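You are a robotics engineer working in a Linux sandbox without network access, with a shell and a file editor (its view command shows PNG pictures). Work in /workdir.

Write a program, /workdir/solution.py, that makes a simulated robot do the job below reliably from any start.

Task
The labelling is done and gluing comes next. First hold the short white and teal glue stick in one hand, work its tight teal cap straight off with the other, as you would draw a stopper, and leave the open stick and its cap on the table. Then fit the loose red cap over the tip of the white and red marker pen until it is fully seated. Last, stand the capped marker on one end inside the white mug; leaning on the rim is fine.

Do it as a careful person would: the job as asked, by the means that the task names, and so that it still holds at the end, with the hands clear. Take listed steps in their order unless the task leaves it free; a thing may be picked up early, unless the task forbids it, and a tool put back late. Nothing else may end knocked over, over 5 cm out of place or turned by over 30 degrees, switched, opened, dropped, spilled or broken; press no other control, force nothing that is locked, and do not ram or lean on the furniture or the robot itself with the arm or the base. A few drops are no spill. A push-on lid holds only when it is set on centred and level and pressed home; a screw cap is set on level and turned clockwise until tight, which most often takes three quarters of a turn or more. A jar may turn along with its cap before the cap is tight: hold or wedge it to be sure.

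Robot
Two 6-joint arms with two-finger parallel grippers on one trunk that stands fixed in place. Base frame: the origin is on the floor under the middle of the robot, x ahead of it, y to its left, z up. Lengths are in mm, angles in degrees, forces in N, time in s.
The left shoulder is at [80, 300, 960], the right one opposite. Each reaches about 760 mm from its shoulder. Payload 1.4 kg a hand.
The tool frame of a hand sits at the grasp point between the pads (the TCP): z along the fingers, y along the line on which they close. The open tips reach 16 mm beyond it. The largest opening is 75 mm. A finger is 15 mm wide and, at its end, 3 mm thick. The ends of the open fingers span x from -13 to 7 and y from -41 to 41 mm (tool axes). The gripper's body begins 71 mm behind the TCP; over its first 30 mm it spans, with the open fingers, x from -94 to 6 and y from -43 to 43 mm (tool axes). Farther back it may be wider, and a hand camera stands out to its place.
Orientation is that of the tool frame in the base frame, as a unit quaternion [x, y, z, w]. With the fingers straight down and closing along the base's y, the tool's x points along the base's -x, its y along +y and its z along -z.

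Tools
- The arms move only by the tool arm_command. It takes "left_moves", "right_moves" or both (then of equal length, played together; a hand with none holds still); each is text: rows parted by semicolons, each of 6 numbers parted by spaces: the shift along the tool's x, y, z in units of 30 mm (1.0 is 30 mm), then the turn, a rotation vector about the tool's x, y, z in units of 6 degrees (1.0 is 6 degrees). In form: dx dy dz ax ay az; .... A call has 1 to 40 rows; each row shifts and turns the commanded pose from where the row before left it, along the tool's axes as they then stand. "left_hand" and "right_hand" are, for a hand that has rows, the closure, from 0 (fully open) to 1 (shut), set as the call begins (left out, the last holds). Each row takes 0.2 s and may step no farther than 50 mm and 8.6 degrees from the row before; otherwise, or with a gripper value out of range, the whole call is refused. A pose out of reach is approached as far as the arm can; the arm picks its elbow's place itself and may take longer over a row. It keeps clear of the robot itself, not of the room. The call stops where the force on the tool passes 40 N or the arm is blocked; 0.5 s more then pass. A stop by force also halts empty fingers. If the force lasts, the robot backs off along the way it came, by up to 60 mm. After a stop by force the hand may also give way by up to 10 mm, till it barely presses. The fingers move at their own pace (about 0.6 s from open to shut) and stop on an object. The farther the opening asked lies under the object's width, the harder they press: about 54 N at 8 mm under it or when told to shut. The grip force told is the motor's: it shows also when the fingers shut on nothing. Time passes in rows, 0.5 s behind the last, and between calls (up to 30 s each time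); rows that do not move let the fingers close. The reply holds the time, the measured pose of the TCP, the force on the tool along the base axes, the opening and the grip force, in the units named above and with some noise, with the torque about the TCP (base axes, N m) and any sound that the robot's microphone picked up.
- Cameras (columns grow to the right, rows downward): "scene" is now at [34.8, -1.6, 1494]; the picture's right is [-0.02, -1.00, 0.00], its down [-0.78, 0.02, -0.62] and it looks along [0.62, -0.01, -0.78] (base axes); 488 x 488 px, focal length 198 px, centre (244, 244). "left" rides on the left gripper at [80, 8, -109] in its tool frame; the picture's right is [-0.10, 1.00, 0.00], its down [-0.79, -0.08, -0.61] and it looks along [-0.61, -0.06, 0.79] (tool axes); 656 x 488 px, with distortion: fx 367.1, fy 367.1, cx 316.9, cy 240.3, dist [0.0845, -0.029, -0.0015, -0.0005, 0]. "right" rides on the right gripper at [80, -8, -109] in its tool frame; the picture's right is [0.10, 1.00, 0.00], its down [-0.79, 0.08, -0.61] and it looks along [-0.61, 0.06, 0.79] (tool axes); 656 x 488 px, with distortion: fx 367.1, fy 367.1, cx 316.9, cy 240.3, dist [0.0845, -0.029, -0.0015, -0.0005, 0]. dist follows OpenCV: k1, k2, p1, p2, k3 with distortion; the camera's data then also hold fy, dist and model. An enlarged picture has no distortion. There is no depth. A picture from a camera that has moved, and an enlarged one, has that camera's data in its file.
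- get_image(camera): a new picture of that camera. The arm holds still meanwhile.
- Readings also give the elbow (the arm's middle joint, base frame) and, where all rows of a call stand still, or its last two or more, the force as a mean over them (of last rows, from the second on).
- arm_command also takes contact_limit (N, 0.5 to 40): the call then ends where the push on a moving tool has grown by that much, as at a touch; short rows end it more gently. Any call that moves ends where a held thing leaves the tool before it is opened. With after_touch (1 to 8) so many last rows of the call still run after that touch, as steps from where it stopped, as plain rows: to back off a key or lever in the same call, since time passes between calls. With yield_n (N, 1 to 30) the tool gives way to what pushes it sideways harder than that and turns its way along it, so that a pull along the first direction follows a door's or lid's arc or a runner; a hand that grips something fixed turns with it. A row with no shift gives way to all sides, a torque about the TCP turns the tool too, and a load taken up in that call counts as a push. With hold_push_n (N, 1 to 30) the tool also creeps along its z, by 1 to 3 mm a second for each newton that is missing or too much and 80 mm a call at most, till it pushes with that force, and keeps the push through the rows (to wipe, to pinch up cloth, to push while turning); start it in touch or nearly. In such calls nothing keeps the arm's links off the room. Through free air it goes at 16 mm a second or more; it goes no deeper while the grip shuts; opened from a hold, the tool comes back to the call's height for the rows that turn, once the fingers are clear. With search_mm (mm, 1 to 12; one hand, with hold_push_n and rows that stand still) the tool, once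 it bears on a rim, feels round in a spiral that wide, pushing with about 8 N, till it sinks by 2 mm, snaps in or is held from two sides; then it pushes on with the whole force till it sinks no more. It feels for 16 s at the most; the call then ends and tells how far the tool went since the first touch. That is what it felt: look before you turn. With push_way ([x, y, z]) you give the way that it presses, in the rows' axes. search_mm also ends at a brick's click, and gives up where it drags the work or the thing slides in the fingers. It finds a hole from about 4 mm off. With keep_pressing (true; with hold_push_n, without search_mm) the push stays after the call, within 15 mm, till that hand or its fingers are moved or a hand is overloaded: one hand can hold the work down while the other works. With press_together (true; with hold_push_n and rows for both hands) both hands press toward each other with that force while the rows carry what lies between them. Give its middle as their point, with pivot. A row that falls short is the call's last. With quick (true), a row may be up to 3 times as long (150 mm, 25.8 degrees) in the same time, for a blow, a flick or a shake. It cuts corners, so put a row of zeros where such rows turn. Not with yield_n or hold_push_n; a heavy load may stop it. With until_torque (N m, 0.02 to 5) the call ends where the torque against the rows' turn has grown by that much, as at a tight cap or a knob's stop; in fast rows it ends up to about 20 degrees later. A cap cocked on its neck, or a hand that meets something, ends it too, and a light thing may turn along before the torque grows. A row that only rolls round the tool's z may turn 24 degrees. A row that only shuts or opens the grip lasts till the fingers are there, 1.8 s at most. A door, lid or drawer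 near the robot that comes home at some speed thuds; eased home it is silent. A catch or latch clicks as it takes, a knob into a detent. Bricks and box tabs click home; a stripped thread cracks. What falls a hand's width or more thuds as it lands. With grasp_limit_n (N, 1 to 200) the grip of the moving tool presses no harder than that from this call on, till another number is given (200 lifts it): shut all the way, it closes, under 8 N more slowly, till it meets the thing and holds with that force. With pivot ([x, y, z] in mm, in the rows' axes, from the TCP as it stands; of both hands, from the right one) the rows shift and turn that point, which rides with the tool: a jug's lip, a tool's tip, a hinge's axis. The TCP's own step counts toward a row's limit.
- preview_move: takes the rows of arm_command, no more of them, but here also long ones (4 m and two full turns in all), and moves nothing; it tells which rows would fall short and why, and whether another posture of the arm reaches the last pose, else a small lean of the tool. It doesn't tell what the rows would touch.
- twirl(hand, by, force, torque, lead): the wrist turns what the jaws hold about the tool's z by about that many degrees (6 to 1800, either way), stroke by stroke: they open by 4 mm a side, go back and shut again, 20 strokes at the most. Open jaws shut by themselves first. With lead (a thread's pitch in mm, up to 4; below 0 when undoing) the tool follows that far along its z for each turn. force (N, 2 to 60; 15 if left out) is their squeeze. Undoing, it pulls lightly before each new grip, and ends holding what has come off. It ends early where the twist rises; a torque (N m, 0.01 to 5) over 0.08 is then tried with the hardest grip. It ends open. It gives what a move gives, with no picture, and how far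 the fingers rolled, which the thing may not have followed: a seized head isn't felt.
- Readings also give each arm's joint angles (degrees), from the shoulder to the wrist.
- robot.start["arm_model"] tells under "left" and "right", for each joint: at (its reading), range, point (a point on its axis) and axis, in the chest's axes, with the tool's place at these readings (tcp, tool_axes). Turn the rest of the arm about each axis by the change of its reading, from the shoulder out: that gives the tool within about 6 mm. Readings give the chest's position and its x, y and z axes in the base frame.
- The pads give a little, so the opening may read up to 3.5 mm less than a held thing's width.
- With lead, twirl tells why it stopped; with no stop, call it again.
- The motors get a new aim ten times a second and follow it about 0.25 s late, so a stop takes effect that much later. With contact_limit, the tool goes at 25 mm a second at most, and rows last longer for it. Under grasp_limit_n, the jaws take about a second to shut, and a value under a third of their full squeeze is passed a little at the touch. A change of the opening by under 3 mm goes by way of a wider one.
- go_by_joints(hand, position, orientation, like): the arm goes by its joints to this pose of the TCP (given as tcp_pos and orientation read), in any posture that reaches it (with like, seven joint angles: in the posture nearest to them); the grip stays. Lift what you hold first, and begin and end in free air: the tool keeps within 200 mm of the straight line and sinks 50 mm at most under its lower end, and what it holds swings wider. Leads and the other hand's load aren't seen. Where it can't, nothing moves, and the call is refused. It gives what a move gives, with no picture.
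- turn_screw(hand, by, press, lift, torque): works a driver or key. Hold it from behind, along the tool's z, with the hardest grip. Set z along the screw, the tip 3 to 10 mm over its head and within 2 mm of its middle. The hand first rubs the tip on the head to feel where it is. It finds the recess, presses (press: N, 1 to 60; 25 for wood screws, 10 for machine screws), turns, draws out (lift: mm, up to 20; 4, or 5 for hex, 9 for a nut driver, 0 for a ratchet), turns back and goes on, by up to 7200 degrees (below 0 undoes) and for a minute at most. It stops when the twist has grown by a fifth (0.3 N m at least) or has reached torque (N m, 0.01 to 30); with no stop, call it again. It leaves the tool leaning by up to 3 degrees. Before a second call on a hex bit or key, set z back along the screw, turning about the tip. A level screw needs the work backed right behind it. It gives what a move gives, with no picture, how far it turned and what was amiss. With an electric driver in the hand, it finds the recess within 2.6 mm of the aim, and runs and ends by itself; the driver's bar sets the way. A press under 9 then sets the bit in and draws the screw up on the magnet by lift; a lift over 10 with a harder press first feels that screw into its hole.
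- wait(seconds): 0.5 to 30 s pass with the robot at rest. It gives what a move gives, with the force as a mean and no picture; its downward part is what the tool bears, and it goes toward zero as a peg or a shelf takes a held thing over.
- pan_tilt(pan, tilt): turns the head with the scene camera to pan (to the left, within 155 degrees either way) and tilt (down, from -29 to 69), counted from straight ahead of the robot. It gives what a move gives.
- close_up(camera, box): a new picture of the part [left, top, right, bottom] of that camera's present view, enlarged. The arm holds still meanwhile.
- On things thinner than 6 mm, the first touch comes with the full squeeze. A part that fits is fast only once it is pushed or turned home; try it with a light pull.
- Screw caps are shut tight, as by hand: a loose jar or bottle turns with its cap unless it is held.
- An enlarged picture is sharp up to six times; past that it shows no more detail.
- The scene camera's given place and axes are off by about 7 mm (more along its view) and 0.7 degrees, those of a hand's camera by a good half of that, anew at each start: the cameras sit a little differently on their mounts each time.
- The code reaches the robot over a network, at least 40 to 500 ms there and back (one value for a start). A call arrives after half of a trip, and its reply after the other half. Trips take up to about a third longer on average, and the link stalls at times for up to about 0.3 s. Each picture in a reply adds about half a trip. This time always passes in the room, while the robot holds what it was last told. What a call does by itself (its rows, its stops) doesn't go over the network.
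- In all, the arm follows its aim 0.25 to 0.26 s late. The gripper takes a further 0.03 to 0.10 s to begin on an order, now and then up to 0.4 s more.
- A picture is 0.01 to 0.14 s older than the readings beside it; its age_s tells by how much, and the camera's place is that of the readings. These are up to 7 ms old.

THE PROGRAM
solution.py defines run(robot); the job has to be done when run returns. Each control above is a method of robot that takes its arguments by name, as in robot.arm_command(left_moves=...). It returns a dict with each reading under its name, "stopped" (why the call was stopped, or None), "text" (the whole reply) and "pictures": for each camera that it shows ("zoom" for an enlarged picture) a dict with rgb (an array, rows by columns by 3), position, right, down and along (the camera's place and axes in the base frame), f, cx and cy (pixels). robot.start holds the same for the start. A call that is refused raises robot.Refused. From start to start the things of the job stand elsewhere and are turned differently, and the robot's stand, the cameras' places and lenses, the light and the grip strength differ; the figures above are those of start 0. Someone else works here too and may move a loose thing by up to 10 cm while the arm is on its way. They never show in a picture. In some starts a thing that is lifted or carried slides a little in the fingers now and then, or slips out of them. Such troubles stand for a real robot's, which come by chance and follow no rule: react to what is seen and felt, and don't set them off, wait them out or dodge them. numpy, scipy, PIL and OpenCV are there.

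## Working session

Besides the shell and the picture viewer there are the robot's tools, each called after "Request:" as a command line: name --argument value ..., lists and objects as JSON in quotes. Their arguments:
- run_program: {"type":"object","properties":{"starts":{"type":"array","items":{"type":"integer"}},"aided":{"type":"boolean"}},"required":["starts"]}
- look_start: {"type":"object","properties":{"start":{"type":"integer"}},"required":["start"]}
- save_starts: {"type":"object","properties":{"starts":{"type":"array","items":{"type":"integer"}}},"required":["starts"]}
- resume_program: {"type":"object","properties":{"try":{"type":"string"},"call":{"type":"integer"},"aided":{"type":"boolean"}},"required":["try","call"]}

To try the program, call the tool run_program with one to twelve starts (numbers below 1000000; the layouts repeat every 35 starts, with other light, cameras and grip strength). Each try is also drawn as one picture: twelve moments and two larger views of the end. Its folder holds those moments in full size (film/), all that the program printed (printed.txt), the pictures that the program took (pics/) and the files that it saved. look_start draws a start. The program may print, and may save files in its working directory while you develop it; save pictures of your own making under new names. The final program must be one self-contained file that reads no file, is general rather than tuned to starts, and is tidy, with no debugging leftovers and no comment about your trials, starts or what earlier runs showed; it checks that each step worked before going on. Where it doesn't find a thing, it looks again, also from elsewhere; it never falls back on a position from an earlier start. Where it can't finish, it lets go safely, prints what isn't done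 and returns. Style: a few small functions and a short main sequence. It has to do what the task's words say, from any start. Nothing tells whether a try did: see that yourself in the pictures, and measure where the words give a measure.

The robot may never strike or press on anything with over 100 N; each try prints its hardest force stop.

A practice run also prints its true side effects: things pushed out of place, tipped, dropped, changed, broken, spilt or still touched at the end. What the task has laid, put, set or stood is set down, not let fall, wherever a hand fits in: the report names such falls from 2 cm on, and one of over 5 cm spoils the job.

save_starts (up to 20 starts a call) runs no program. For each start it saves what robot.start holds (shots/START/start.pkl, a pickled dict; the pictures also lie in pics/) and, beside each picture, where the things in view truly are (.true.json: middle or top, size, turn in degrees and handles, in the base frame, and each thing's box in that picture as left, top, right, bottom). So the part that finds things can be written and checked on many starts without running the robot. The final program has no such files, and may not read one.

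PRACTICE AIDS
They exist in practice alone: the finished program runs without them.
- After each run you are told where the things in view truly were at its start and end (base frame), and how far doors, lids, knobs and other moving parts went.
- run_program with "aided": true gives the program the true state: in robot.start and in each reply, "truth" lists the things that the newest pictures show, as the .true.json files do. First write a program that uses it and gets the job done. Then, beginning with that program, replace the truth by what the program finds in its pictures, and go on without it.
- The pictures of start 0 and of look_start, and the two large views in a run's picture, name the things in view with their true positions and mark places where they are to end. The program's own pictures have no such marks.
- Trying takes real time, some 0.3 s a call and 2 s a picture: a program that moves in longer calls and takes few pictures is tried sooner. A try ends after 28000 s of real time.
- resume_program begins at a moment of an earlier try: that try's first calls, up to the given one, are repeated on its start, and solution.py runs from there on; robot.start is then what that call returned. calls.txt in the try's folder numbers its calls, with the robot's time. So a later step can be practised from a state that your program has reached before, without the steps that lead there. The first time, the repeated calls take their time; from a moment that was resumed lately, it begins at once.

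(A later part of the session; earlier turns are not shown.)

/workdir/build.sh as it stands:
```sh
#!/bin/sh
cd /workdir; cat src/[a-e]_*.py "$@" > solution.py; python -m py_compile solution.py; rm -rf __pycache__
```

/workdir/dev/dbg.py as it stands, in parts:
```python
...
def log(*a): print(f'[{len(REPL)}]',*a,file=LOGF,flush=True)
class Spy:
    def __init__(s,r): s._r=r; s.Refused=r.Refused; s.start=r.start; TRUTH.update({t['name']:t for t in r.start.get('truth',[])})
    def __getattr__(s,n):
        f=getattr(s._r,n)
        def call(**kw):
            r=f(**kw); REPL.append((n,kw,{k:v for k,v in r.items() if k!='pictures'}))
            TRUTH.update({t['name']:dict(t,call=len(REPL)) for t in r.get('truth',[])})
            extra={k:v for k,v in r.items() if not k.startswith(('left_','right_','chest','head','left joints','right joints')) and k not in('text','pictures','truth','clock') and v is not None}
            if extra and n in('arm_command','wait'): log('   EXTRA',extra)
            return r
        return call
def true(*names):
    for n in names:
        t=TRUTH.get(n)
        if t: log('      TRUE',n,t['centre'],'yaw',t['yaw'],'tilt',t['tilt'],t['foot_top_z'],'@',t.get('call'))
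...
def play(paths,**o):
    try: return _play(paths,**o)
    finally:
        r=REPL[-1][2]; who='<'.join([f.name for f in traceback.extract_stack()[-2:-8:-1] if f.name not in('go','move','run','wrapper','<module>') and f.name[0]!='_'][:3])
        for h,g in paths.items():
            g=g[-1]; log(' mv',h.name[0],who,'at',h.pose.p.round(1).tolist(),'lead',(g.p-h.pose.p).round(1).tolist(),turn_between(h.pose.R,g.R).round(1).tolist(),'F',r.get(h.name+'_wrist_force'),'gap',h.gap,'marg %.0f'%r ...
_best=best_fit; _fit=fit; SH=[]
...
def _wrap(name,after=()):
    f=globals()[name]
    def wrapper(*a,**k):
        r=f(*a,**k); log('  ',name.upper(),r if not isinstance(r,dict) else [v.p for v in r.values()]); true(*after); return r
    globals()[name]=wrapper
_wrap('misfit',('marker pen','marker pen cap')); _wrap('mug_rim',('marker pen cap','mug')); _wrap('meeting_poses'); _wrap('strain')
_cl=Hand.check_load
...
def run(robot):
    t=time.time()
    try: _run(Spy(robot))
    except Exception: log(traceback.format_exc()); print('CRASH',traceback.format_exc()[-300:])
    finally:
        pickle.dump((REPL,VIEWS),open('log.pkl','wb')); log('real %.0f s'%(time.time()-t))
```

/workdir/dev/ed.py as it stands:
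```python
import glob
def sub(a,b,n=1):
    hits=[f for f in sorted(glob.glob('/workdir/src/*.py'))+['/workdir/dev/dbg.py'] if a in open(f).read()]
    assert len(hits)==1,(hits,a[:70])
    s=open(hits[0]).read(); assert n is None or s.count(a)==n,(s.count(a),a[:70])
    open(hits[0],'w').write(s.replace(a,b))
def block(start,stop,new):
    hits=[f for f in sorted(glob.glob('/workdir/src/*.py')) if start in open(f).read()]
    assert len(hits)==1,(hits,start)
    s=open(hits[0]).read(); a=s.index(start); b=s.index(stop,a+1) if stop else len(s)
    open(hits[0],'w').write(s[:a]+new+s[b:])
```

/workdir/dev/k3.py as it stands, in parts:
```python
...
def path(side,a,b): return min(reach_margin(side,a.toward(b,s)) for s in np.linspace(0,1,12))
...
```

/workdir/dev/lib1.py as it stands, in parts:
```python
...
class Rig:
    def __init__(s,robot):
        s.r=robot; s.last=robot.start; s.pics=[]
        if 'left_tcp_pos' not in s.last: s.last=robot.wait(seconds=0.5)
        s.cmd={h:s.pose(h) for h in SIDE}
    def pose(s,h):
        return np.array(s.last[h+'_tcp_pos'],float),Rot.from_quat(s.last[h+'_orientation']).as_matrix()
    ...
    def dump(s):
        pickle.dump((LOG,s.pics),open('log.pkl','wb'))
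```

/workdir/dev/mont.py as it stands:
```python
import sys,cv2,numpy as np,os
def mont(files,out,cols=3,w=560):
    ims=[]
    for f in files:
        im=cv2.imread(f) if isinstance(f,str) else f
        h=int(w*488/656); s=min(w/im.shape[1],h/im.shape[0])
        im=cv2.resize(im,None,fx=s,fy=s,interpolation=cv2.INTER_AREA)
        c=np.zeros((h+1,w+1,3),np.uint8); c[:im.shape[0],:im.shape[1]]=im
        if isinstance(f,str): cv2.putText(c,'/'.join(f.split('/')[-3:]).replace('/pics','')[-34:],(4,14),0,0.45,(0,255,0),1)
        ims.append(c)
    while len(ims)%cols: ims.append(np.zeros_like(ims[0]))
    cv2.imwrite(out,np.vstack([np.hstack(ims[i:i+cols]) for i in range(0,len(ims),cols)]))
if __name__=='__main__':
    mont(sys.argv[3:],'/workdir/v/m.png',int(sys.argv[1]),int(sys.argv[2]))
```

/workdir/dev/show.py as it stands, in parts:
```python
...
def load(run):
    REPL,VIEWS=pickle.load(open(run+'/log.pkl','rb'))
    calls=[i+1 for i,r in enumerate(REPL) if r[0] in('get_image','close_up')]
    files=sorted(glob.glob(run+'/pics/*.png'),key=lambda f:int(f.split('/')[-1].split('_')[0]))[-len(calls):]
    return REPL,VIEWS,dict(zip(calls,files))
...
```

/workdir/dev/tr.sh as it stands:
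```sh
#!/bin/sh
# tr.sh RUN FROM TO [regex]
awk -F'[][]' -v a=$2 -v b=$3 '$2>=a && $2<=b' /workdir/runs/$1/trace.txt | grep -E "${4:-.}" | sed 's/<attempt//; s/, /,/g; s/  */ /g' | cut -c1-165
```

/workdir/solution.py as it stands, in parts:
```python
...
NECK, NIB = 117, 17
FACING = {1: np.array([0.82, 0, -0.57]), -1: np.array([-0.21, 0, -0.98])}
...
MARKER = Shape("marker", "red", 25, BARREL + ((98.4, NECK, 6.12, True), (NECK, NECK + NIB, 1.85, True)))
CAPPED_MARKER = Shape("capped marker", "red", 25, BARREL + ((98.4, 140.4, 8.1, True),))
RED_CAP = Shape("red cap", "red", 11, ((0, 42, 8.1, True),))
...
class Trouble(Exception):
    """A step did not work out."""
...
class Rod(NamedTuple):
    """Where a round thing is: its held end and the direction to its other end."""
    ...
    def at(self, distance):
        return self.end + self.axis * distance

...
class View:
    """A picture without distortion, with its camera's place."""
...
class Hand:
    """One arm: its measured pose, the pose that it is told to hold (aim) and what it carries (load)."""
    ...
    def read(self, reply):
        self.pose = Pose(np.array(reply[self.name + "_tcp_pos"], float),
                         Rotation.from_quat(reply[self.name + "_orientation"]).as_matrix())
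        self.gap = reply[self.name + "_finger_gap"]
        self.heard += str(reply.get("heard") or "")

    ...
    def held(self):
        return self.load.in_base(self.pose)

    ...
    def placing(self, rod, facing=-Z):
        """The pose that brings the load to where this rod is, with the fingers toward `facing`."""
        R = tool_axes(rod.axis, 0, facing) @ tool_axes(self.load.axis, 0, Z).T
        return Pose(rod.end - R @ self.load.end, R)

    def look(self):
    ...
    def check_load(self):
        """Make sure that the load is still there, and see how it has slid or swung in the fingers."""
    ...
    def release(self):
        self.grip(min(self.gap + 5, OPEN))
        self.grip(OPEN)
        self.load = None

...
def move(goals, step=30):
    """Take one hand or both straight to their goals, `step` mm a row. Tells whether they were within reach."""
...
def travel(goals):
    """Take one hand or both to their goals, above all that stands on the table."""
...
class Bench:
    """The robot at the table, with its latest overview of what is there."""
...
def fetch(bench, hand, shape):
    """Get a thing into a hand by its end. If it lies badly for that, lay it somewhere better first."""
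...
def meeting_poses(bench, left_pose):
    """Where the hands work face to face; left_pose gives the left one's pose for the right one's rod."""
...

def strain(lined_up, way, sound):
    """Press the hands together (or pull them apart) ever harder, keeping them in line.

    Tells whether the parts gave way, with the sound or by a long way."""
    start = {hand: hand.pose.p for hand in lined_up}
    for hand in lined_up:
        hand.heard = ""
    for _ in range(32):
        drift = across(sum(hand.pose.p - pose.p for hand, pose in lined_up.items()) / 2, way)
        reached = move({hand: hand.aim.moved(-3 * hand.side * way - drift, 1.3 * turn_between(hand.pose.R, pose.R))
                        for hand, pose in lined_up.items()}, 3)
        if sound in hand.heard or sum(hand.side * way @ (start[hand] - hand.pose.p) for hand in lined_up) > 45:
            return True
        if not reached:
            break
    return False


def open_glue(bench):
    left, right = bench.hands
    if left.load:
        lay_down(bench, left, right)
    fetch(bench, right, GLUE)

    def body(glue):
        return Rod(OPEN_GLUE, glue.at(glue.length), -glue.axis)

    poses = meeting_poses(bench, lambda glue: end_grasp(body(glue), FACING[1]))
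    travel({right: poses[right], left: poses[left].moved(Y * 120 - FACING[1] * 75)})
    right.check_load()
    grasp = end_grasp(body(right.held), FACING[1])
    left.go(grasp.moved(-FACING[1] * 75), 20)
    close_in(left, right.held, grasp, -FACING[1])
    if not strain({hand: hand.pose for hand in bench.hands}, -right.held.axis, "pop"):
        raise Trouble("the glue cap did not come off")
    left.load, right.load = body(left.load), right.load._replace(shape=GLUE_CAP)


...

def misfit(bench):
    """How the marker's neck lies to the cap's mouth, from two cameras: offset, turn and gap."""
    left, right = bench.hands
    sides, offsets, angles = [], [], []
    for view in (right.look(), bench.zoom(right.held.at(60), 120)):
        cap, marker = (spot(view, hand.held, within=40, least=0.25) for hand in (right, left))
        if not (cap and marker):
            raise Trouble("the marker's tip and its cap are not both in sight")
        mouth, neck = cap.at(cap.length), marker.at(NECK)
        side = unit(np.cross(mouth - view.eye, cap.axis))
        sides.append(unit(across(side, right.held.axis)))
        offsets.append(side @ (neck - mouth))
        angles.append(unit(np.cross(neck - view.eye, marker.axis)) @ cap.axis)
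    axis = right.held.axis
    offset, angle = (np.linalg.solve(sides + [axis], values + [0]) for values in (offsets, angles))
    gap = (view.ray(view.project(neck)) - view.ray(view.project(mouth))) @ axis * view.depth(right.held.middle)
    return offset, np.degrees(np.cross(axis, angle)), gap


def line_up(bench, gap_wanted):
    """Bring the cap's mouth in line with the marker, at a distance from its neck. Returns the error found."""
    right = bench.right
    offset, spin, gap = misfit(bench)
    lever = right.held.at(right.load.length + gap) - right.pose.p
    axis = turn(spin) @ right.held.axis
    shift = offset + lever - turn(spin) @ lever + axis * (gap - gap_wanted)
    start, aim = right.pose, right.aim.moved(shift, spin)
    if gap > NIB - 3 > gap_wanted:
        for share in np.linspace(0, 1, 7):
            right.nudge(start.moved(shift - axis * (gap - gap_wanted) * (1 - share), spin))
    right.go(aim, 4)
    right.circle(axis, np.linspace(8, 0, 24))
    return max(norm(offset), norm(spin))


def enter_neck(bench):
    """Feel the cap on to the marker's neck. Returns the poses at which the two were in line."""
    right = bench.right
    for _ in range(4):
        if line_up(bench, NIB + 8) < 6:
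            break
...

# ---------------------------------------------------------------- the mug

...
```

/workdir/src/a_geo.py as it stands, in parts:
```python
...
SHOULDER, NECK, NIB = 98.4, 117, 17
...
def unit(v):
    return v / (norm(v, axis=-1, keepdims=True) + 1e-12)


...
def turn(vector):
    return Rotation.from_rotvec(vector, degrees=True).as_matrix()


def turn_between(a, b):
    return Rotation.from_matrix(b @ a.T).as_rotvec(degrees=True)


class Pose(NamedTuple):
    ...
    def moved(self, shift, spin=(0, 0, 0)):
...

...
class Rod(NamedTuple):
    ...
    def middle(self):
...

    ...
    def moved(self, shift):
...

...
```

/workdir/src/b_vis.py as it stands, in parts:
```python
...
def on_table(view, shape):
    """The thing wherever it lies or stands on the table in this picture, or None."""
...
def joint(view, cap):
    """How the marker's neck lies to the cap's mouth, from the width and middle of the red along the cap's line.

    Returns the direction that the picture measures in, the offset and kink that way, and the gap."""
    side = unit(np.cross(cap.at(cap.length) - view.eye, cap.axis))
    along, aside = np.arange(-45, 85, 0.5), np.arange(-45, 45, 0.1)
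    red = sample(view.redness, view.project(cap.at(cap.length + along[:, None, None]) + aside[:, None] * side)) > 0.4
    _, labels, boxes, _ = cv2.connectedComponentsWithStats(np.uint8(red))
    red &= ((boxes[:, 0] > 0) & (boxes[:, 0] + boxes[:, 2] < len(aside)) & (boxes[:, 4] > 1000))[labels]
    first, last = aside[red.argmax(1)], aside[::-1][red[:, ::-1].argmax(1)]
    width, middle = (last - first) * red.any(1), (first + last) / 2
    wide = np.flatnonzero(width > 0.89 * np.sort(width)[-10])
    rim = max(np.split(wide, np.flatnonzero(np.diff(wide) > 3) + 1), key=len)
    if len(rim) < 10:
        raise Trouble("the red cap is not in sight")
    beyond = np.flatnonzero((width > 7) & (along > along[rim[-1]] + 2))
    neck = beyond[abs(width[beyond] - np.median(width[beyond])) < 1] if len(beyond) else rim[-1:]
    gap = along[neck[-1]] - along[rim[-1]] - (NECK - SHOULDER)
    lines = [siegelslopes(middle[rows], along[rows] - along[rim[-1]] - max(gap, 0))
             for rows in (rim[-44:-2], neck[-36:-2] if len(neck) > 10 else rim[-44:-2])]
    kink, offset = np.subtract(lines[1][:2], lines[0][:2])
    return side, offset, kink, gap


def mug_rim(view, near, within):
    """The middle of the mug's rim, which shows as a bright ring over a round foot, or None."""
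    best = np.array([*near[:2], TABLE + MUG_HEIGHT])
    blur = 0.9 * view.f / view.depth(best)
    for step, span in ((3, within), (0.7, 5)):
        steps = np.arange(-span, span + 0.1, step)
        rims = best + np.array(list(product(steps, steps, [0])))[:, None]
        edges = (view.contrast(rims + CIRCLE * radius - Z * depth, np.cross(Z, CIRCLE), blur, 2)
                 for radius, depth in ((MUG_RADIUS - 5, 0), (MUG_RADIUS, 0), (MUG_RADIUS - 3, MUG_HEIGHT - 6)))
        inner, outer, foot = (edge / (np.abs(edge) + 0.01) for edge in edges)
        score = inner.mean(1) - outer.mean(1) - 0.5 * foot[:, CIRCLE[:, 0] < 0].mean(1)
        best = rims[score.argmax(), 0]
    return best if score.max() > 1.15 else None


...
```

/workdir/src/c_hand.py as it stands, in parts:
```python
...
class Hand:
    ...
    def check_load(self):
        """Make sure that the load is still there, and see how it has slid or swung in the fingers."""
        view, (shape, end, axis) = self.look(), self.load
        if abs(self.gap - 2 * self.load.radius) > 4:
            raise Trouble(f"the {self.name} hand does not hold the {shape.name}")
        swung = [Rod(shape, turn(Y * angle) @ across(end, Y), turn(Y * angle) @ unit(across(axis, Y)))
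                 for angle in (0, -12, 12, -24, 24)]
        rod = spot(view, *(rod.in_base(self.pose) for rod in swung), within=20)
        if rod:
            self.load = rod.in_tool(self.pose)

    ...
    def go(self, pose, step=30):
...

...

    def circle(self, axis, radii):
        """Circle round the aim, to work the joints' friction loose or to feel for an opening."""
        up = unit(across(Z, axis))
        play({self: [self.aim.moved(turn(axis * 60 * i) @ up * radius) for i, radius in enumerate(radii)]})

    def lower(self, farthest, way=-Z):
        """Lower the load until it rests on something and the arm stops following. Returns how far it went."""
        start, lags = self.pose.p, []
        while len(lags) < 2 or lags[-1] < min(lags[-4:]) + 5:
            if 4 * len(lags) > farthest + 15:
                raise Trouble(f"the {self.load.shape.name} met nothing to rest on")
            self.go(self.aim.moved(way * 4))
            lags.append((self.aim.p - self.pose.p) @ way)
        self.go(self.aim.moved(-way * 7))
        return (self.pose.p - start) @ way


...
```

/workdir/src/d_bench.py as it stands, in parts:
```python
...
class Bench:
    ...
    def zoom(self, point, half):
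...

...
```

```bash
cd /workdir && ls runs | tail -30; cat dev/show.py; cat dev/c8.py; for s in 0 7 9 16 24 31; do echo == $s; cat runs/018_start$s/printed.txt | cut -c1-150; done
```

```text
008_start13
008_start16
008_start2
008_start24
008_start29
008_start3
008_start31
008_start7
008_start9
009_start0
009_start3
010_start0
011_start0
012_start0
013_start0
014_start0
015_start0
016_start0
016_start24
016_start31
016_start9
017_start0
017_start24
017_start9
018_start0
018_start16
018_start24
018_start31
018_start7
018_start9
"""show.py RUN [calls...] : pictures with fitted outlines"""
import sys,pickle,glob,json
exec(open('src/a_geo.py').read()); exec(open('src/b_vis.py').read())
from mont import mont
def load(run):
    REPL,VIEWS=pickle.load(open(run+'/log.pkl','rb'))
    calls=[i+1 for i,r in enumerate(REPL) if r[0] in('get_image','close_up')]
    files=sorted(glob.glob(run+'/pics/*.png'),key=lambda f:int(f.split('/')[-1].split('_')[0]))[-len(calls):]
    return REPL,VIEWS,dict(zip(calls,files))
def view(f):
    d=json.load(open(f[:-4]+'.json')); d['rgb']=cv2.imread(f)[...,::-1]
    return View({'pictures':{'x':d}})
def picture(run,c,VIEWS,F,mark=True):
    v=view(F[c]); im=np.clip(v.rgb[...,::-1]*1.4,0,255).astype(np.uint8).copy(); txt=f"{run.split('/')[-1]} [{c}]"
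    for k,eye,axes,shape,end,axis,s in VIEWS:
        if k!=c or not mark: continue
        v.eye,v.axes=eye,axes; txt+=' %.2f'%s
        for x,y in outline(v,Rod(Shape(*shape),end,axis))[1]:
            if 0<=x<im.shape[1]-1 and 0<=y<im.shape[0]-1: im[int(round(y)),int(round(x))]=(0,255,255)
    cv2.putText(im,txt,(6,20),0,0.6,(0,255,0),2)
    return im
if __name__=='__main__':
    ims=[]
    for a in sys.argv[1:]:
        if not a.lstrip('-').isdigit(): run=a; REPL,VIEWS,F=load(run); continue
        for c in ([int(a)] if int(a)>0 else list(F)[int(a):]): ims.append(picture(run,c,VIEWS,F))
    n=len(ims); cols=min(n,3 if n<=6 else 4 if n<=16 else 5); mont(ims,'v/m.png',cols,min(656,1800//cols))
import sys; sys.argv=sys.argv[:1]; __name__='x'
exec(open('dev/show.py').read())
np.set_printoptions(precision=1,suppress=True,linewidth=200)
for s in (0,7,16,24,31,9):
    run=f'runs/018_start{s}'; REPL,VIEWS,F=load(run); n=0
    for c in F:
        if REPL[c-1][0]=='get_image' and REPL[c-1][1]['camera']=='right' and c+1 in F and n<(9 if s==31 else 6 if s!=9 else 1):
            r=REPL[c-2][2]; P=Pose(np.array(r['right_tcp_pos']),Rotation.from_quat(r['right_orientation']).as_matrix())
            a=np.array([.574,0,.819]) if s!=9 else np.array([.87,0,.5]); cap=Rod(RED_CAP,-11*a,a).in_base(P); out=[]; n+=1
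            for k in (c,c+1):
                try: sd,o,kk,g=joint(view(F[k]),cap); out.append('off %5.1f kink %5.1f gap %5.1f'%(o,np.degrees(kk),g))
                except Exception as e: out.append(repr(e)[:30])
            print(s,c,*out,sep=' | ')
== 0
[153] Trouble: the marker is not where it was
[257] Trouble: the marker's tip and its cap are not both in sight
[270] Trouble: a move ended early: stopped in row 6 (right hand): the arm was blocked (forearm on something outside); the commanded pose is now the me
[285] Trouble: the marker's tip and its cap are not both in sight
[300] Trouble: the marker's tip and its cap are not both in sight
[300] Not done: cap the marker; stand the marker in the mug
== 7
[115] Trouble: no hand gets at the red cap
[284] Trouble: the marker's tip and its cap are not both in sight
[300] Trouble: the marker's tip and its cap are not both in sight
[315] Trouble: the marker's tip and its cap are not both in sight
[330] Trouble: the marker's tip and its cap are not both in sight
[330] Not done: cap the marker; stand the marker in the mug
== 9
[213] Trouble: the marker's tip and its cap are not both in sight
[229] Trouble: the marker's tip and its cap are not both in sight
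[244] Trouble: the marker's tip and its cap are not both in sight
[260] Trouble: the marker's tip and its cap are not both in sight
[276] Trouble: the marker's tip and its cap are not both in sight
[276] Not done: cap the marker; stand the marker in the mug
== 16
[146] Trouble: the marker is not where it was
[280] Done.
== 24
[218] Trouble: the marker's tip and its cap are not both in sight
[234] Trouble: the marker's tip and its cap are not both in sight
[250] Trouble: the marker's tip and its cap are not both in sight
[266] Trouble: the marker's tip and its cap are not both in sight
[282] Trouble: the marker's tip and its cap are not both in sight
[282] Not done: cap the marker; stand the marker in the mug
== 31
[220] Trouble: a move ended early: stopped in row 3 (right hand): the arm was blocked; the commanded pose is now the measured one
[294] Trouble: a move ended early: stopped in row 3 (right hand): the arm was blocked; the commanded pose is now the measured one
[368] Trouble: a move ended early: stopped in row 3 (right hand): the arm was blocked; the commanded pose is now the measured one
[416] Trouble: the marker's tip and its cap are not both in sight
[487] Trouble: a move ended early: stopped in row 3 (right hand): the arm was blocked; the commanded pose is now the measured one
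[487] Not done: cap the marker; stand the marker in the mug
```

```bash
cd /workdir && grep -n "MEETING\|MISFIT\|STRAIN" runs/018_start16/trace.txt | cut -c1-200; grep -n "MEETING\|MISFIT\|STRAIN" runs/018_start31/trace.txt | cut -c1-200
```

```text
27:[34]    MEETING_POSES [array([ 511.54, -159.37,  866.8 ]), array([ 504.66, -107.  ,  863.71])]
75:[67]    STRAIN True
200:[175]    MEETING_POSES [array([ 511.57, -119.34,  871.39]), array([496.96,   9.34, 869.29])]
218:[188]    MISFIT (array([ -7.48,  -0.32, -16.89]), array([13.91, -0.09, -1.28]), np.float64(61.93694077111101))
227:[193]    MISFIT (array([ 2.32,  0.8 , -3.75]), array([ 0.19, -0.  , -0.02]), np.float64(22.837377151356407))
236:[198]    MISFIT (array([ 0.34, -0.36,  1.52]), array([ 0.15,  0.05, -0.24]), np.float64(22.47064520588459))
256:[215]    MISFIT (array([ 0.46, -0.71,  3.01]), array([-5.22,  0.58, -1.65]), np.float64(-16.183007931636258))
276:[223]    STRAIN True
283:[227]    MISFIT (array([ 0.23, -0.87,  4.04]), array([-9.82,  0.12,  1.43]), np.float64(-16.482546098621686))
26:[33]    MEETING_POSES [array([451.32, -78.6 , 867.32]), array([444.66, -27.  , 863.71])]
68:[63]    STRAIN True
164:[152]    MEETING_POSES [array([ 450.73, -100.65,  864.14]), array([443.67,  24.12, 864.52])]
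182:[165]    MISFIT (array([-1.5 ,  0.09,  9.8 ]), array([ 7.14,  0.01, -2.8 ]), np.float64(55.24331179744937))
191:[170]    MISFIT (array([-0.43,  0.06, -0.41]), array([-0.15, -0.  ,  0.09]), np.float64(26.47962002392207))
200:[175]    MISFIT (array([-0.17,  0.22, -1.96]), array([-0.58,  0.06, -0.36]), np.float64(24.428065421630716))
220:[192]    MISFIT (array([ 3.89, -0.13, -1.97]), array([ 6.78, -1.15,  6.9 ]), np.float64(-17.332001593223715))
288:[223]    MEETING_POSES [array([ 450.43, -100.16,  863.28]), array([443.47,  24.07, 864.61])]
315:[236]    MISFIT (array([-4.96, -2.04, 17.19]), array([-1.98,  0.81, -7.05]), np.float64(48.31114322026582))
327:[241]    MISFIT (array([-0.65,  0.34, -3.19]), array([ 1.57, -0.25,  0.77]), np.float64(31.226088212646566))
339:[246]    MISFIT (array([ 0.17, -0.27,  2.73]), array([ 0.77, -0.06, -0.22]), np.float64(25.340053326882078))
374:[263]    MISFIT (array([ 3.42, -0.02, -4.98]), array([-0.93, -0.63,  8.61]), np.float64(-18.047925837072633))
478:[297]    MEETING_POSES [array([ 450.73, -101.04,  866.8 ]), array([443.58,  23.64, 864.51])]
505:[310]    MISFIT (array([-5.08, -1.39, 20.43]), array([ 2.49,  0.47, -6.48]), np.float64(44.557480816728834))
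517:[315]    MISFIT (array([-0.29, -0.12,  1.7 ]), array([ 1.94, -0.15, -0.04]), np.float64(30.32707036759647))
529:[320]    MISFIT (array([-0.02,  0.01, -0.1 ]), array([ 0.1 , -0.03,  0.15]), np.float64(25.603909531020825))
564:[337]    MISFIT (array([ 3.52,  0.05, -4.11]), array([-2.77, -0.59,  8.28]), np.float64(-17.670142926966147))
668:[371]    MEETING_POSES [array([450.  , -98.38, 860.14]), array([443.11,  22.41, 864.72])]
695:[384]    MISFIT (array([-14.09,   8.65,  26.64]), array([15.44, -0.35, -4.41]), np.float64(41.364903162327856))
707:[389]    MISFIT (array([0.96, 0.45, 4.36]), array([-6.15, -0.55, -5.15]), np.float64(24.20981613250454))
719:[394]    MISFIT (array([ 1.58, -0.7 , -2.91]), array([-2.02,  0.21,  0.14]), np.float64(25.12016111308765))
731:[399]    MISFIT (array([-1.04, -0.28, -1.62]), array([-0.81,  0.16,  0.38]), np.float64(24.69567034359464))
774:[419]    MEETING_POSES [array([ 449.62, -121.82,  856.44]), array([440.77,   1.13, 866.31])]
801:[432]    MISFIT (array([-13.44,   0.81,  -3.52]), array([-21.29,   1.31,  -5.66]), np.float64(42.851158018350276))
813:[437]    MISFIT (array([ 1.6 , -0.17, -0.23]), array([1.26, 0.15, 3.43]), np.float64(29.768628853945053))
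825:[442]    MISFIT (array([-0.71,  0.28,  3.44]), array([ 1.28, -0.03,  0.29]), np.float64(25.46721013473133))
860:[459]    MISFIT (array([ 4.49, -0.4 , -2.68]), array([4.24, 0.03, 4.9 ]), np.float64(-18.450983673060346))
```

```bash
cd /workdir && export PYTHONPATH=$PYTHONPATH:dev && python dev/show.py runs/018_start31 164 165 174 175 191 192 runs/018_start16 197 198 214 215 226 227
```

```text
(no output)
```

View /workdir/v/m.png

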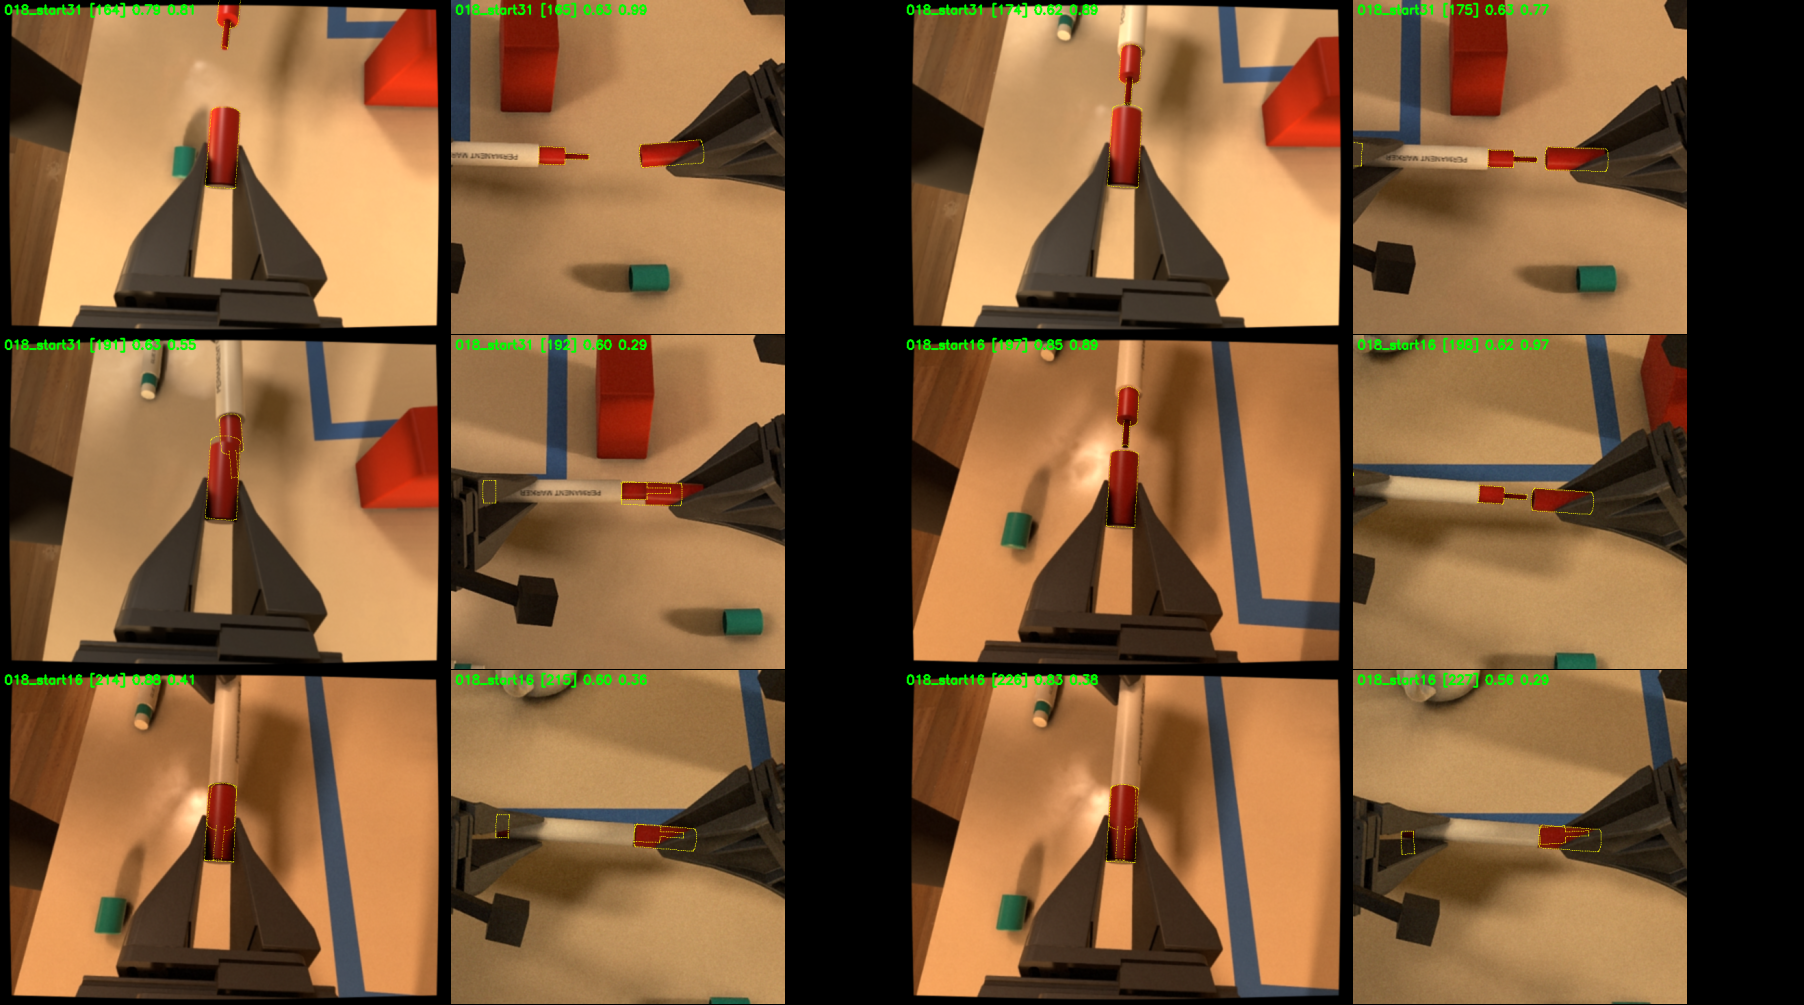

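```bash
cd /workdir && export PYTHONPATH=$PYTHONPATH:dev && cp -r src src_018 && python - <<'E'
from ed import *
# in-hand estimate
sub("for angle in (0, -12, 12, -24, 24)]","for angle in ((0, -12, 12, -24, 24) if self.load.length > 50 else (0,))]")
# closer look in find
sub("""            if rod:
                along =""","""            if rod:
                rod = on_table(self.zoom(rod.middle, 110), shape) or rod
                along =""")
# joint with nib
block("    beyond = np.flatnonzero((width > 7)","def mug_rim",'''    tip = np.flatnonzero((width > 2) & (along > along[rim[-1]] + 2))[:80]
    neck = tip[width[tip] > 0.68 * np.median(width[rim])]
    gap = along[max(neck, default=rim[-1])] - along[rim[-1]] - (NECK - SHOULDER)
    lines = [siegelslopes(middle[rows], along[rows] - along[rim[-1]] - max(gap, 0))
             for rows in (rim[-44:-2], tip[:-4] if len(tip) > 14 else rim[-44:-2])]
    kink, offset = np.subtract(lines[1][:2], lines[0][:2])
    return side, offset, kink, gap


''')
block("    def circle(self","    def lower(",'''    def steer(self, point, shift, spin=(0, 0, 0)):
        """Shift a point that rides with the tool, and turn about it, creeping on until the sticky joints follow."""
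        lever, goal = (point - self.pose.p) @ self.pose.R, Pose(point, self.pose.R).moved(shift, spin)
        for _ in range(40):
            arm = self.pose.R @ lever
            miss, twist = goal.p - self.pose.p - arm, turn_between(self.pose.R, goal.R)
            twist = np.clip(twist, -2, 2) * (abs(twist) > 0.7)
            if norm(miss) < 0.3 and not twist.any():
                return
            self.go(self.aim.moved(np.clip(miss + 0.25 * unit(miss), -3, 3) + arm - turn(twist) @ arm, twist))

''')
E
python dev/c8.py; dev/tr.sh 018_start31 155 165; dev/tr.sh 018_start16 178 186
```

```text
0 | 191 | off -15.9 kink   2.9 gap -18.6 | off   0.0 kink   0.0 gap -18.6
0 | 196 | off   0.0 kink   0.0 gap -18.6 | off -26.9 kink -16.9 gap  24.4
0 | 201 | off   5.2 kink  -0.0 gap  -4.1 | off  -2.2 kink -16.7 gap  24.9
0 | 206 | off   3.8 kink   2.1 gap -16.1 | off  -5.2 kink -14.0 gap  23.4
0 | 211 | off  -0.8 kink   1.9 gap -18.6 | off -11.4 kink -16.0 gap  26.4
0 | 228 | off   2.7 kink  -2.5 gap -11.6 | off  -0.5 kink -19.6 gap   0.9
7 | 224 | off   7.3 kink -12.8 gap -18.6 | off -25.2 kink -11.7 gap  61.4
7 | 229 | off -18.1 kink  -1.4 gap  24.9 | off  -9.7 kink  -1.0 gap  21.4
7 | 234 | off   0.8 kink  -0.5 gap  19.9 | off  -0.4 kink   0.0 gap  26.4
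7 | 239 | off  -0.2 kink  -0.1 gap  20.9 | off  -1.1 kink  -0.2 gap  26.4
7 | 256 | off   3.7 kink  -3.7 gap  -4.6 | off   1.9 kink  -0.9 gap  -1.6
7 | 283 | off   6.2 kink -11.5 gap -13.6 | off   0.1 kink  21.9 gap  -0.6
16 | 187 | off  -4.0 kink  -1.0 gap  49.4 | off -17.2 kink   9.6 gap  58.4
16 | 192 | off   3.1 kink   0.5 gap  20.4 | off  -0.3 kink   0.4 gap  20.9
16 | 197 | off   0.3 kink   0.4 gap  24.9 | off   1.4 kink   0.4 gap  20.4
16 | 214 | off   0.0 kink   0.0 gap -18.6 | off   0.0 kink   0.0 gap -18.6
16 | 226 | off   0.0 kink   0.0 gap -18.6 | off   0.0 kink   0.0 gap -18.6
24 | 166 | off   7.0 kink  -4.0 gap  59.4 | off  17.8 kink   6.4 gap  55.9
24 | 171 | off  -1.8 kink  -0.8 gap  21.9 | off  -1.7 kink   3.6 gap  21.4
24 | 176 | off   1.5 kink   0.5 gap  23.4 | off   3.3 kink   4.7 gap  20.9
24 | 193 | off   2.3 kink  -5.3 gap  -3.6 | off   1.2 kink  -3.1 gap  -1.6
24 | 217 | off   0.0 kink   0.0 gap -18.6 | off  -7.7 kink -34.2 gap  -7.1
24 | 233 | off   0.0 kink   0.0 gap -18.6 | off   0.0 kink   0.0 gap -18.6
31 | 164 | off  -2.3 kink   1.9 gap  60.9 | off   4.5 kink   6.6 gap  52.9
31 | 169 | off  -0.1 kink   0.0 gap  27.4 | off  -0.3 kink   0.1 gap  25.4
31 | 174 | off   0.1 kink   0.3 gap  24.9 | off  -1.0 kink   0.2 gap  23.4
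31 | 191 | off   3.4 kink  -4.4 gap  -1.1 | off   1.9 kink  -2.5 gap  -1.1
31 | 235 | off  -9.6 kink   5.0 gap  60.4 | off   6.1 kink   5.2 gap  46.4
31 | 240 | off  -0.4 kink  -1.1 gap  30.9 | off  -2.2 kink   0.5 gap  30.9
31 | 245 | off  -0.4 kink  -0.4 gap  27.9 | off   2.0 kink   1.0 gap  24.4
31 | 262 | off   3.3 kink  -4.5 gap  -1.1 | off   1.3 kink  -1.9 gap  -1.1
31 | 309 | off -10.4 kink   3.9 gap  59.9 | off   7.7 kink   7.3 gap  42.4
9 | 212 | off   0.0 kink   0.0 gap -18.6 | off   7.7 kink   9.0 gap  56.4
[155] mv r travel<cap_marker at [450.9,-157.6,868.1] lead [-0.2,2.0,-4.0] [0.5,0.5,-0.1] F [0.6,0.1,1.6] gap 16.2 marg 29
[155] mv l travel<cap_marker at [446.2,84.2,867.5] lead [-2.5,-0.1,-3.0] [-0.1,0.3,-0.0] F [-0.3,0.7,2.3] gap 15.8 marg 18
[157] fit marker share 0.78 OK end [452.8 109.11 862.93] axis [-0.005,-1.0,-0.003]
[157] LOAD left marker [-25.37 0.04 -6.45] [0.85 0. 0.53] gap 15.8 held mid [452.43 42.11 862.71]
[159] fit red cap share 0.78 OK end [ 450.45 -167.48 864.82] axis [-0.004,1.0,-0.01]
[159] LOAD right red cap [-9.16 0.19 -4.89] [0.69 0.01 0.73] gap 16.2 held mid [ 450.36 -146.48 864.61]
[160] mv l cap_marker at [443.1,23.2,870.7] lead [0.6,-1.6,-1.7] [0.1,0.5,0.1] F [-2.7,2.0,1.6] gap 15.8 marg 12
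[161] mv l circle<cap_marker at [442.1,21.3,867.7] lead [1.6,0.3,1.3] [-0.2,-0.0,0.1] F [1.1,-0.1,0.0] gap 15.8 marg 12
[162] mv r circle<cap_marker at [450.2,-157.7,861.6] lead [0.5,2.1,2.5] [0.6,-0.3,-0.1] F [1.5,0.1,0.1] gap 16.2 marg 29
[165] fit red cap share 0.79 OK end [ 449.75 -167.39 858.36] axis [-0.004,1.0,-0.017]
[165] fit marker share 0.81 OK end [451.23 44.04 863.62] axis [-0.032,-0.999,-0.001]
[165] fit red cap share 0.63 OK end [ 456.22 -163.65 873.65] axis [-0.068,0.997,-0.043]
[165] fit marker share 0.99 OK end [453.94 49.86 876.84] axis [-0.013,-0.999,-0.033]
[165] MISFIT (array([-1.5 , 0.09, 9.8 ]),array([ 7.14, 0.01,-2.8 ]),np.float64(55.24331179744937))
[165] TRUE marker pen [448.0,-21.0,860.0] yaw -2.0 tilt 91 [848.0,873.0] @ 165
[165] TRUE marker pen cap [451.0,-147.0,858.0] yaw 174.0 tilt 85 [844.0,872.0] @ 165
[178] mv r travel<cap_marker at [512.0,-175.8,877.3] lead [-0.4,1.5,-5.9] [0.7,1.3,-0.2] F [0.5,-0.9,1.6] gap 15.8 marg 13
[178] mv l travel<cap_marker at [495.7,66.9,864.8] lead [1.3,2.4,4.5] [-0.8,-0.5,-0.3] F [0.5,-1.0,2.5] gap 15.7 marg 18
[180] fit marker share 0.78 OK end [509.95 86.82 855.19] axis [-0.01,-1.0,-0.008]
[180] LOAD left marker [-26.15 -0.61 1.28] [0.79 0.01 0.61] gap 15.7 held mid [509.28 19.82 854.65]
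[182] fit red cap share 0.87 OK end [ 510.51 -187.33 868.36] axis [0.007,1.0,-0.02]
[182] LOAD right red cap [-14.45 0.74 -1.38] [ 0.72 -0.01 0.69] gap 15.8 held mid [ 510.66 -166.34 867.95]
[183] mv l cap_marker at [492.3,6.5,871.4] lead [4.4,0.3,5.7] [-0.5,-0.3,0.4] F [-2.6,1.4,0.6] gap 15.7 marg 13
[184] mv l circle<cap_marker at [492.2,5.2,865.6] lead [4.5,1.6,11.5] [-0.9,-1.3,0.4] F [-0.9,0.4,-1.0] gap 15.7 marg 13
[185] mv r circle<cap_marker at [511.7,-175.7,871.1] lead [-0.1,1.4,0.3] [0.7,0.2,-0.2] F [0.3,0.1,1.0] gap 15.8 marg 13
```

```bash
cd /workdir && export PYTHONPATH=$PYTHONPATH:dev && python - <<'E'
from ed import *
block("def misfit(bench):","# ---------------------------------------------------------------- the mug",'''def misfit(bench):
    """How the marker's neck lies to the cap's mouth, from two cameras: offset, turn and gap."""
    views = bench.right.look(), bench.zoom(bench.right.held.at(60), 120)
    cap = bench.right.held
    sides, offsets, kinks, gaps = zip(*(joint(view, cap) for view in views))
    offset, kink = (np.linalg.solve([*sides, cap.axis], [*values, 0]) for values in (offsets, kinks))
    return offset, np.degrees(np.cross(cap.axis, kink)), gaps[1]


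def enter_neck(bench):
    """Guide the cap over the nib and on to the marker's neck."""
    right = bench.right
    for _ in range(20):
        offset, spin, gap = misfit(bench)
        if gap < -4:
            return
        if gap > NIB and max(norm(offset), norm(spin)) > 2.5:
            gap_wanted = NIB + 7
        else:
            gap_wanted = 2 if norm(offset) > 0.6 or gap > 6 else -7
        mouth = right.held.at(right.load.length + max(gap, 0))
        right.steer(mouth, offset + turn(spin) @ right.held.axis * (gap - gap_wanted), spin)
    raise Trouble("the cap does not go over the marker's neck")


def cap_marker(bench):
    left, right = bench.hands
    fetch(bench, right, RED_CAP)
    fetch(bench, left, MARKER)
    poses = meeting_poses(bench, lambda cap: left.placing(Rod(MARKER, cap.at(cap.length + NECK), -Y), FACING[1]))
    travel({right: poses[right].moved(-Y * 55), left: poses[left].moved(Y * 60)})
    for hand in bench.hands:
        hand.check_load()
    cap = right.held
    left.go(left.placing(Rod(MARKER, cap.at(cap.length) + Y * (NECK + 55), -Y), FACING[1]), 10)
    press_cap_on(bench)


def press_cap_on(bench):
    left, right = bench.hands
    enter_neck(bench)
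    left.read(bench.robot.wait(seconds=0.5))
    lined_up = {hand: hand.pose for hand in bench.hands}
    snapped = strain(lined_up, right.held.axis, "snap", 20)
    move({hand: Pose(hand.pose.p, pose.R) for hand, pose in lined_up.items()}, 5)
    if not snapped or misfit(bench)[2] > -15:
        raise Trouble("the red cap did not snap home")
    left.load = left.load._replace(shape=CAPPED_MARKER)
    right.release()
    right.go(right.aim.moved(-right.pose.R[:, 2] * 70), 12)


''')
sub("def strain(lined_up, way, sound):","def strain(lined_up, way, sound, steps):")
sub("    for _ in range(32):\n","    for _ in range(steps):\n")
sub('-right.held.axis, "pop"):','-right.held.axis, "pop", 32):')
# dbg: state per call
sub("            r=f(**kw); REPL.append(","            STATES.append(state()); r=f(**kw); REPL.append(")
sub("class Spy:","""STATES=[]; HANDS={}
def state():
    return {n:dict(aim=[v.tolist() for v in h.aim],mount=h.mount and [v.tolist() for v in h.mount],load=h.load and [h.load.shape.name,h.load.end.tolist(),h.load.axis.tolist()]) for n,h in HANDS.items()}
_hi=Hand.__init__
def _hinit(s,*a): _hi(s,*a); HANDS[s.name]=s
Hand.__init__=_hinit
QUIET=[0]
_st=Hand.steer
def _steer(s,point,shift,*a):
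    n=len(REPL); lever=(point-s.pose.p)@s.pose.R; QUIET[0]=1
    try: return _st(s,point,shift,*a)
    finally: QUIET[0]=0; log('   STEER',shift,'calls',len(REPL)-n,'left',point+shift-s.pose.p-s.pose.R@lever,'lead',s.aim.p-s.pose.p,'L',REPL[-1][2]['left_tcp_pos'])
Hand.steer=_steer
class Spy:""")
sub("        for h,g in paths.items():\n","        for h,g in ({} if QUIET[0] else paths).items():\n")
sub("pickle.dump((REPL,VIEWS),open('log.pkl','wb'));","pickle.dump((REPL,VIEWS),open('log.pkl','wb')); pickle.dump(STATES,open('states.pkl','wb'));")
sub("_wrap('misfit',('marker pen','marker pen cap'));","""_mf=misfit
def misfit(b):
    r=_mf(b); log('   MISFIT off',r[0],'spin',r[1],'gap %.1f'%r[2]); true('marker pen','marker pen cap'); return r
0;""")
E
cat > dev/resume.py <<'E'
"""resume.py 'code' RUN:CALL ...  -> solution.py that restores the hands' state (picked by the clock) and runs code"""
import sys,pickle,os,re,subprocess,numpy as np
from scipy.spatial.transform import Rotation as Ro
S={}
for a in sys.argv[2:]:
    run,c=a.split(':'); c=int(c); run='runs/'+run; REPL,VIEWS=pickle.load(open(run+'/log.pkl','rb')); r=REPL[c-1][2]
    if os.path.exists(run+'/states.pkl'): st=pickle.load(open(run+'/states.pkl','rb'))[c]
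    else:
        L=[l for l in open(run+'/trace.txt') if l[0]=='[' and int(l[1:l.index(']')])<=c]; st={}
        num=lambda s:[float(x) for x in re.findall(r'-?\d+\.\d*',s)]
        for n in('left','right'):
            m=num([l for l in L if ' mv '+n[0] in l][-1]); ld=[l for l in L if 'LOAD '+n in l][-1]; v=num(ld)
            R=Ro.from_rotvec(m[6:9],degrees=True).as_matrix()@Ro.from_quat(r[n+'_orientation']).as_matrix()
            k,eye,axes=[x for x in VIEWS if REPL[x[0]-1][1].get('camera')==n][0][:3]; q=REPL[k-2][2]; Q=Ro.from_quat(q[n+'_orientation']).as_matrix()
            st[n]=dict(aim=[np.add(m[:3],m[3:6]).tolist(),R.tolist()],mount=[((eye-q[n+'_tcp_pos'])@Q).tolist(),(Q.T@axes).tolist()],load=[ld.split(n+' ')[1].split(' [')[0],v[:3],v[3:6]])
    S[tuple(r['left_tcp_pos']+r['right_tcp_pos']+[r['clock']])]=st
open('dev/_res.py','w').write(f'''
_S={S!r}
def _run(robot):
    bench=Bench.__new__(Bench); bench.robot=robot
    bench.hands=bench.left,bench.right=left,right=Hand(robot,"left",1),Hand(robot,"right",-1)
    bench.scene=View(robot.get_image(camera="scene")); r=robot.start; bench.homes={{}}
    st=_S[min(_S,key=lambda k:norm(np.array(k)-np.r_[r['left_tcp_pos'],r['right_tcp_pos'],r['clock']]))]
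    shapes={{s.name:s for s in globals().values() if isinstance(s,Shape)}}
    for h in bench.hands:
        s=st[h.name]; h.aim=Pose(*map(np.array,s['aim'])); h.mount=Pose(*map(np.array,s['mount']))
        h.load=s['load'] and Rod(shapes[s['load'][0]],*map(np.array,s['load'][1:]))
'''+''.join('    '+l+'\n' for l in sys.argv[1].split('\n')))
subprocess.run(['./build.sh','dev/dbg.py','dev/_res.py'])
E
python dev/resume.py 'press_cap_on(bench); print("capped")' 018_start31:160 018_start16:183 018_start24:162; dev/tr.sh 018_start24 160 164; head -c 600 dev/_res.py; sed -n '158,162p' runs/018_start31/calls.txt | cut -c1-100
```

```text
[161] fit red cap share 0.72 OK end [ 410.35 -188.22 866.83] axis [0.02,1.0,-0.013]
[161] LOAD right red cap [-15.94 0.74 -1.87] [ 0.74 -0.02 0.67] gap 16.1 held mid [ 410.77 -167.23 866.56]
[162] mv l cap_marker at [402.6,-0.0,872.9] lead [0.4,-1.9,-1.0] [0.0,0.3,-0.1] F [0.0,1.4,0.9] gap 15.6 marg 9
[163] mv l circle<cap_marker at [401.9,-2.1,869.6] lead [1.1,0.2,2.3] [-0.3,-0.2,-0.0] F [0.6,-0.5,-0.3] gap 15.6 marg 9
[164] mv r circle<cap_marker at [409.3,-174.7,869.5] lead [2.9,2.0,2.0] [0.3,-0.5,0.1] F [0.1,0.1,-0.8] gap 16.1 marg 29

_S={(443.1, 23.2, 870.7, 450.7, -157.6, 867.9, 208.7): {'left': {'aim': [[443.70000000000005, 21.599999999999998, 869.0], [[-0.4361213729368247, -0.5703710311053503, 0.6960424088685393], [-0.8473568525972964, -0.0001134355663596492, -0.5310238709218029], [0.3029595887640835, -0.82138716450173, -0.4832583300551636]]], 'mount': [[78.70453041861789, 9.129676389384748, -111.67244284915726], [[-0.09885085822511158, -0.786914623175928, -0.6090240956012277], [0.9951353075760806, -0.07890645631276688, -0.05958489723798], [-0.0012030975101721263, -0.6119909778616418, 0.7909163489258815]]], 'load': ['m158 206.1 s wait
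159 206.3 s get_image
160 208.7 s arm_command
161 214.3 s arm_command
162 219.9 s arm_command
```

Request:
resume_program --try "018_start31" --call 160 --aided true

```text
start 31: the program ran to its end; ended at 596 s after 384 calls; force stops 0; side effects: marker is still touched; picture: runs/019_start31/film.png
truly, at the start (base frame, mm): glue stick middle [430.0, 9.0, 760.0], turned 0.0 degrees; marker pen middle [431.0, 153.0, 758.0], turned 0.0 degrees; mug middle [776.0, 184.0, 797.0], turned 6.0 degrees; left robot wheel middle [571.0, -444.0, 779.0], turned to -0.0 degrees (shut 0.0, open 360.0); wheeled robot middle [590.0, -497.0, 814.0], turned -140.0 degrees; robot power switch middle [606.0, -507.0, 846.0], slid to 7.0 (shut 0.0, open 7.0); glue stick cap middle [430.0, -24.0, 760.0], turned 0.0 degrees; obstacle block middle [610.0, -52.0, 795.0], turned 0.0 degrees; marker pen cap middle [510.0, 140.0, 771.0], turned -90.0 degrees
truly, at the end (base frame, mm): glue stick middle [356.0, 99.0, 761.0], turned -1.0 degrees; marker pen middle [455.0, -23.0, 857.0], turned 0.0 degrees; mug middle [776.0, 184.0, 797.0], turned 6.0 degrees; marker pen cap middle [456.0, -75.0, 856.0], turned -178.0 degrees; glue stick cap middle [402.0, -141.0, 760.0], turned 2.0 degrees; obstacle block middle [610.0, -52.0, 795.0], turned 0.0 degrees; blue usb stick middle [749.0, -36.0, 754.0], turned -174.0 degrees; left robot wheel middle [571.0, -444.0, 779.0], turned to -0.0 degrees (shut 0.0, open 360.0); red usb stick middle [809.0, -31.0, 754.0], turned -174.0 degrees; wheeled robot middle [590.0, -497.0, 814.0], turned -140.0 degrees
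truly, parts that move: left robot wheel turns from 0 (shut) to 360 (open) degrees: -0 at the start, -0 to -0 on the way, -0 at the end; robot power switch slides from 0 (shut) to 7 (open) mm: 7 at the start, 7 to 7 on the way, 7 at the end; scale tare button slides from 0 (shut) to 2 (open) mm: -0 at the start, -0 to -0 on the way, -0 at the end; trackpad slides from 0 (shut) to 1 (open) mm: -0 at the start, -0 to -0 on the way, -0 at the end
[384] capped
```

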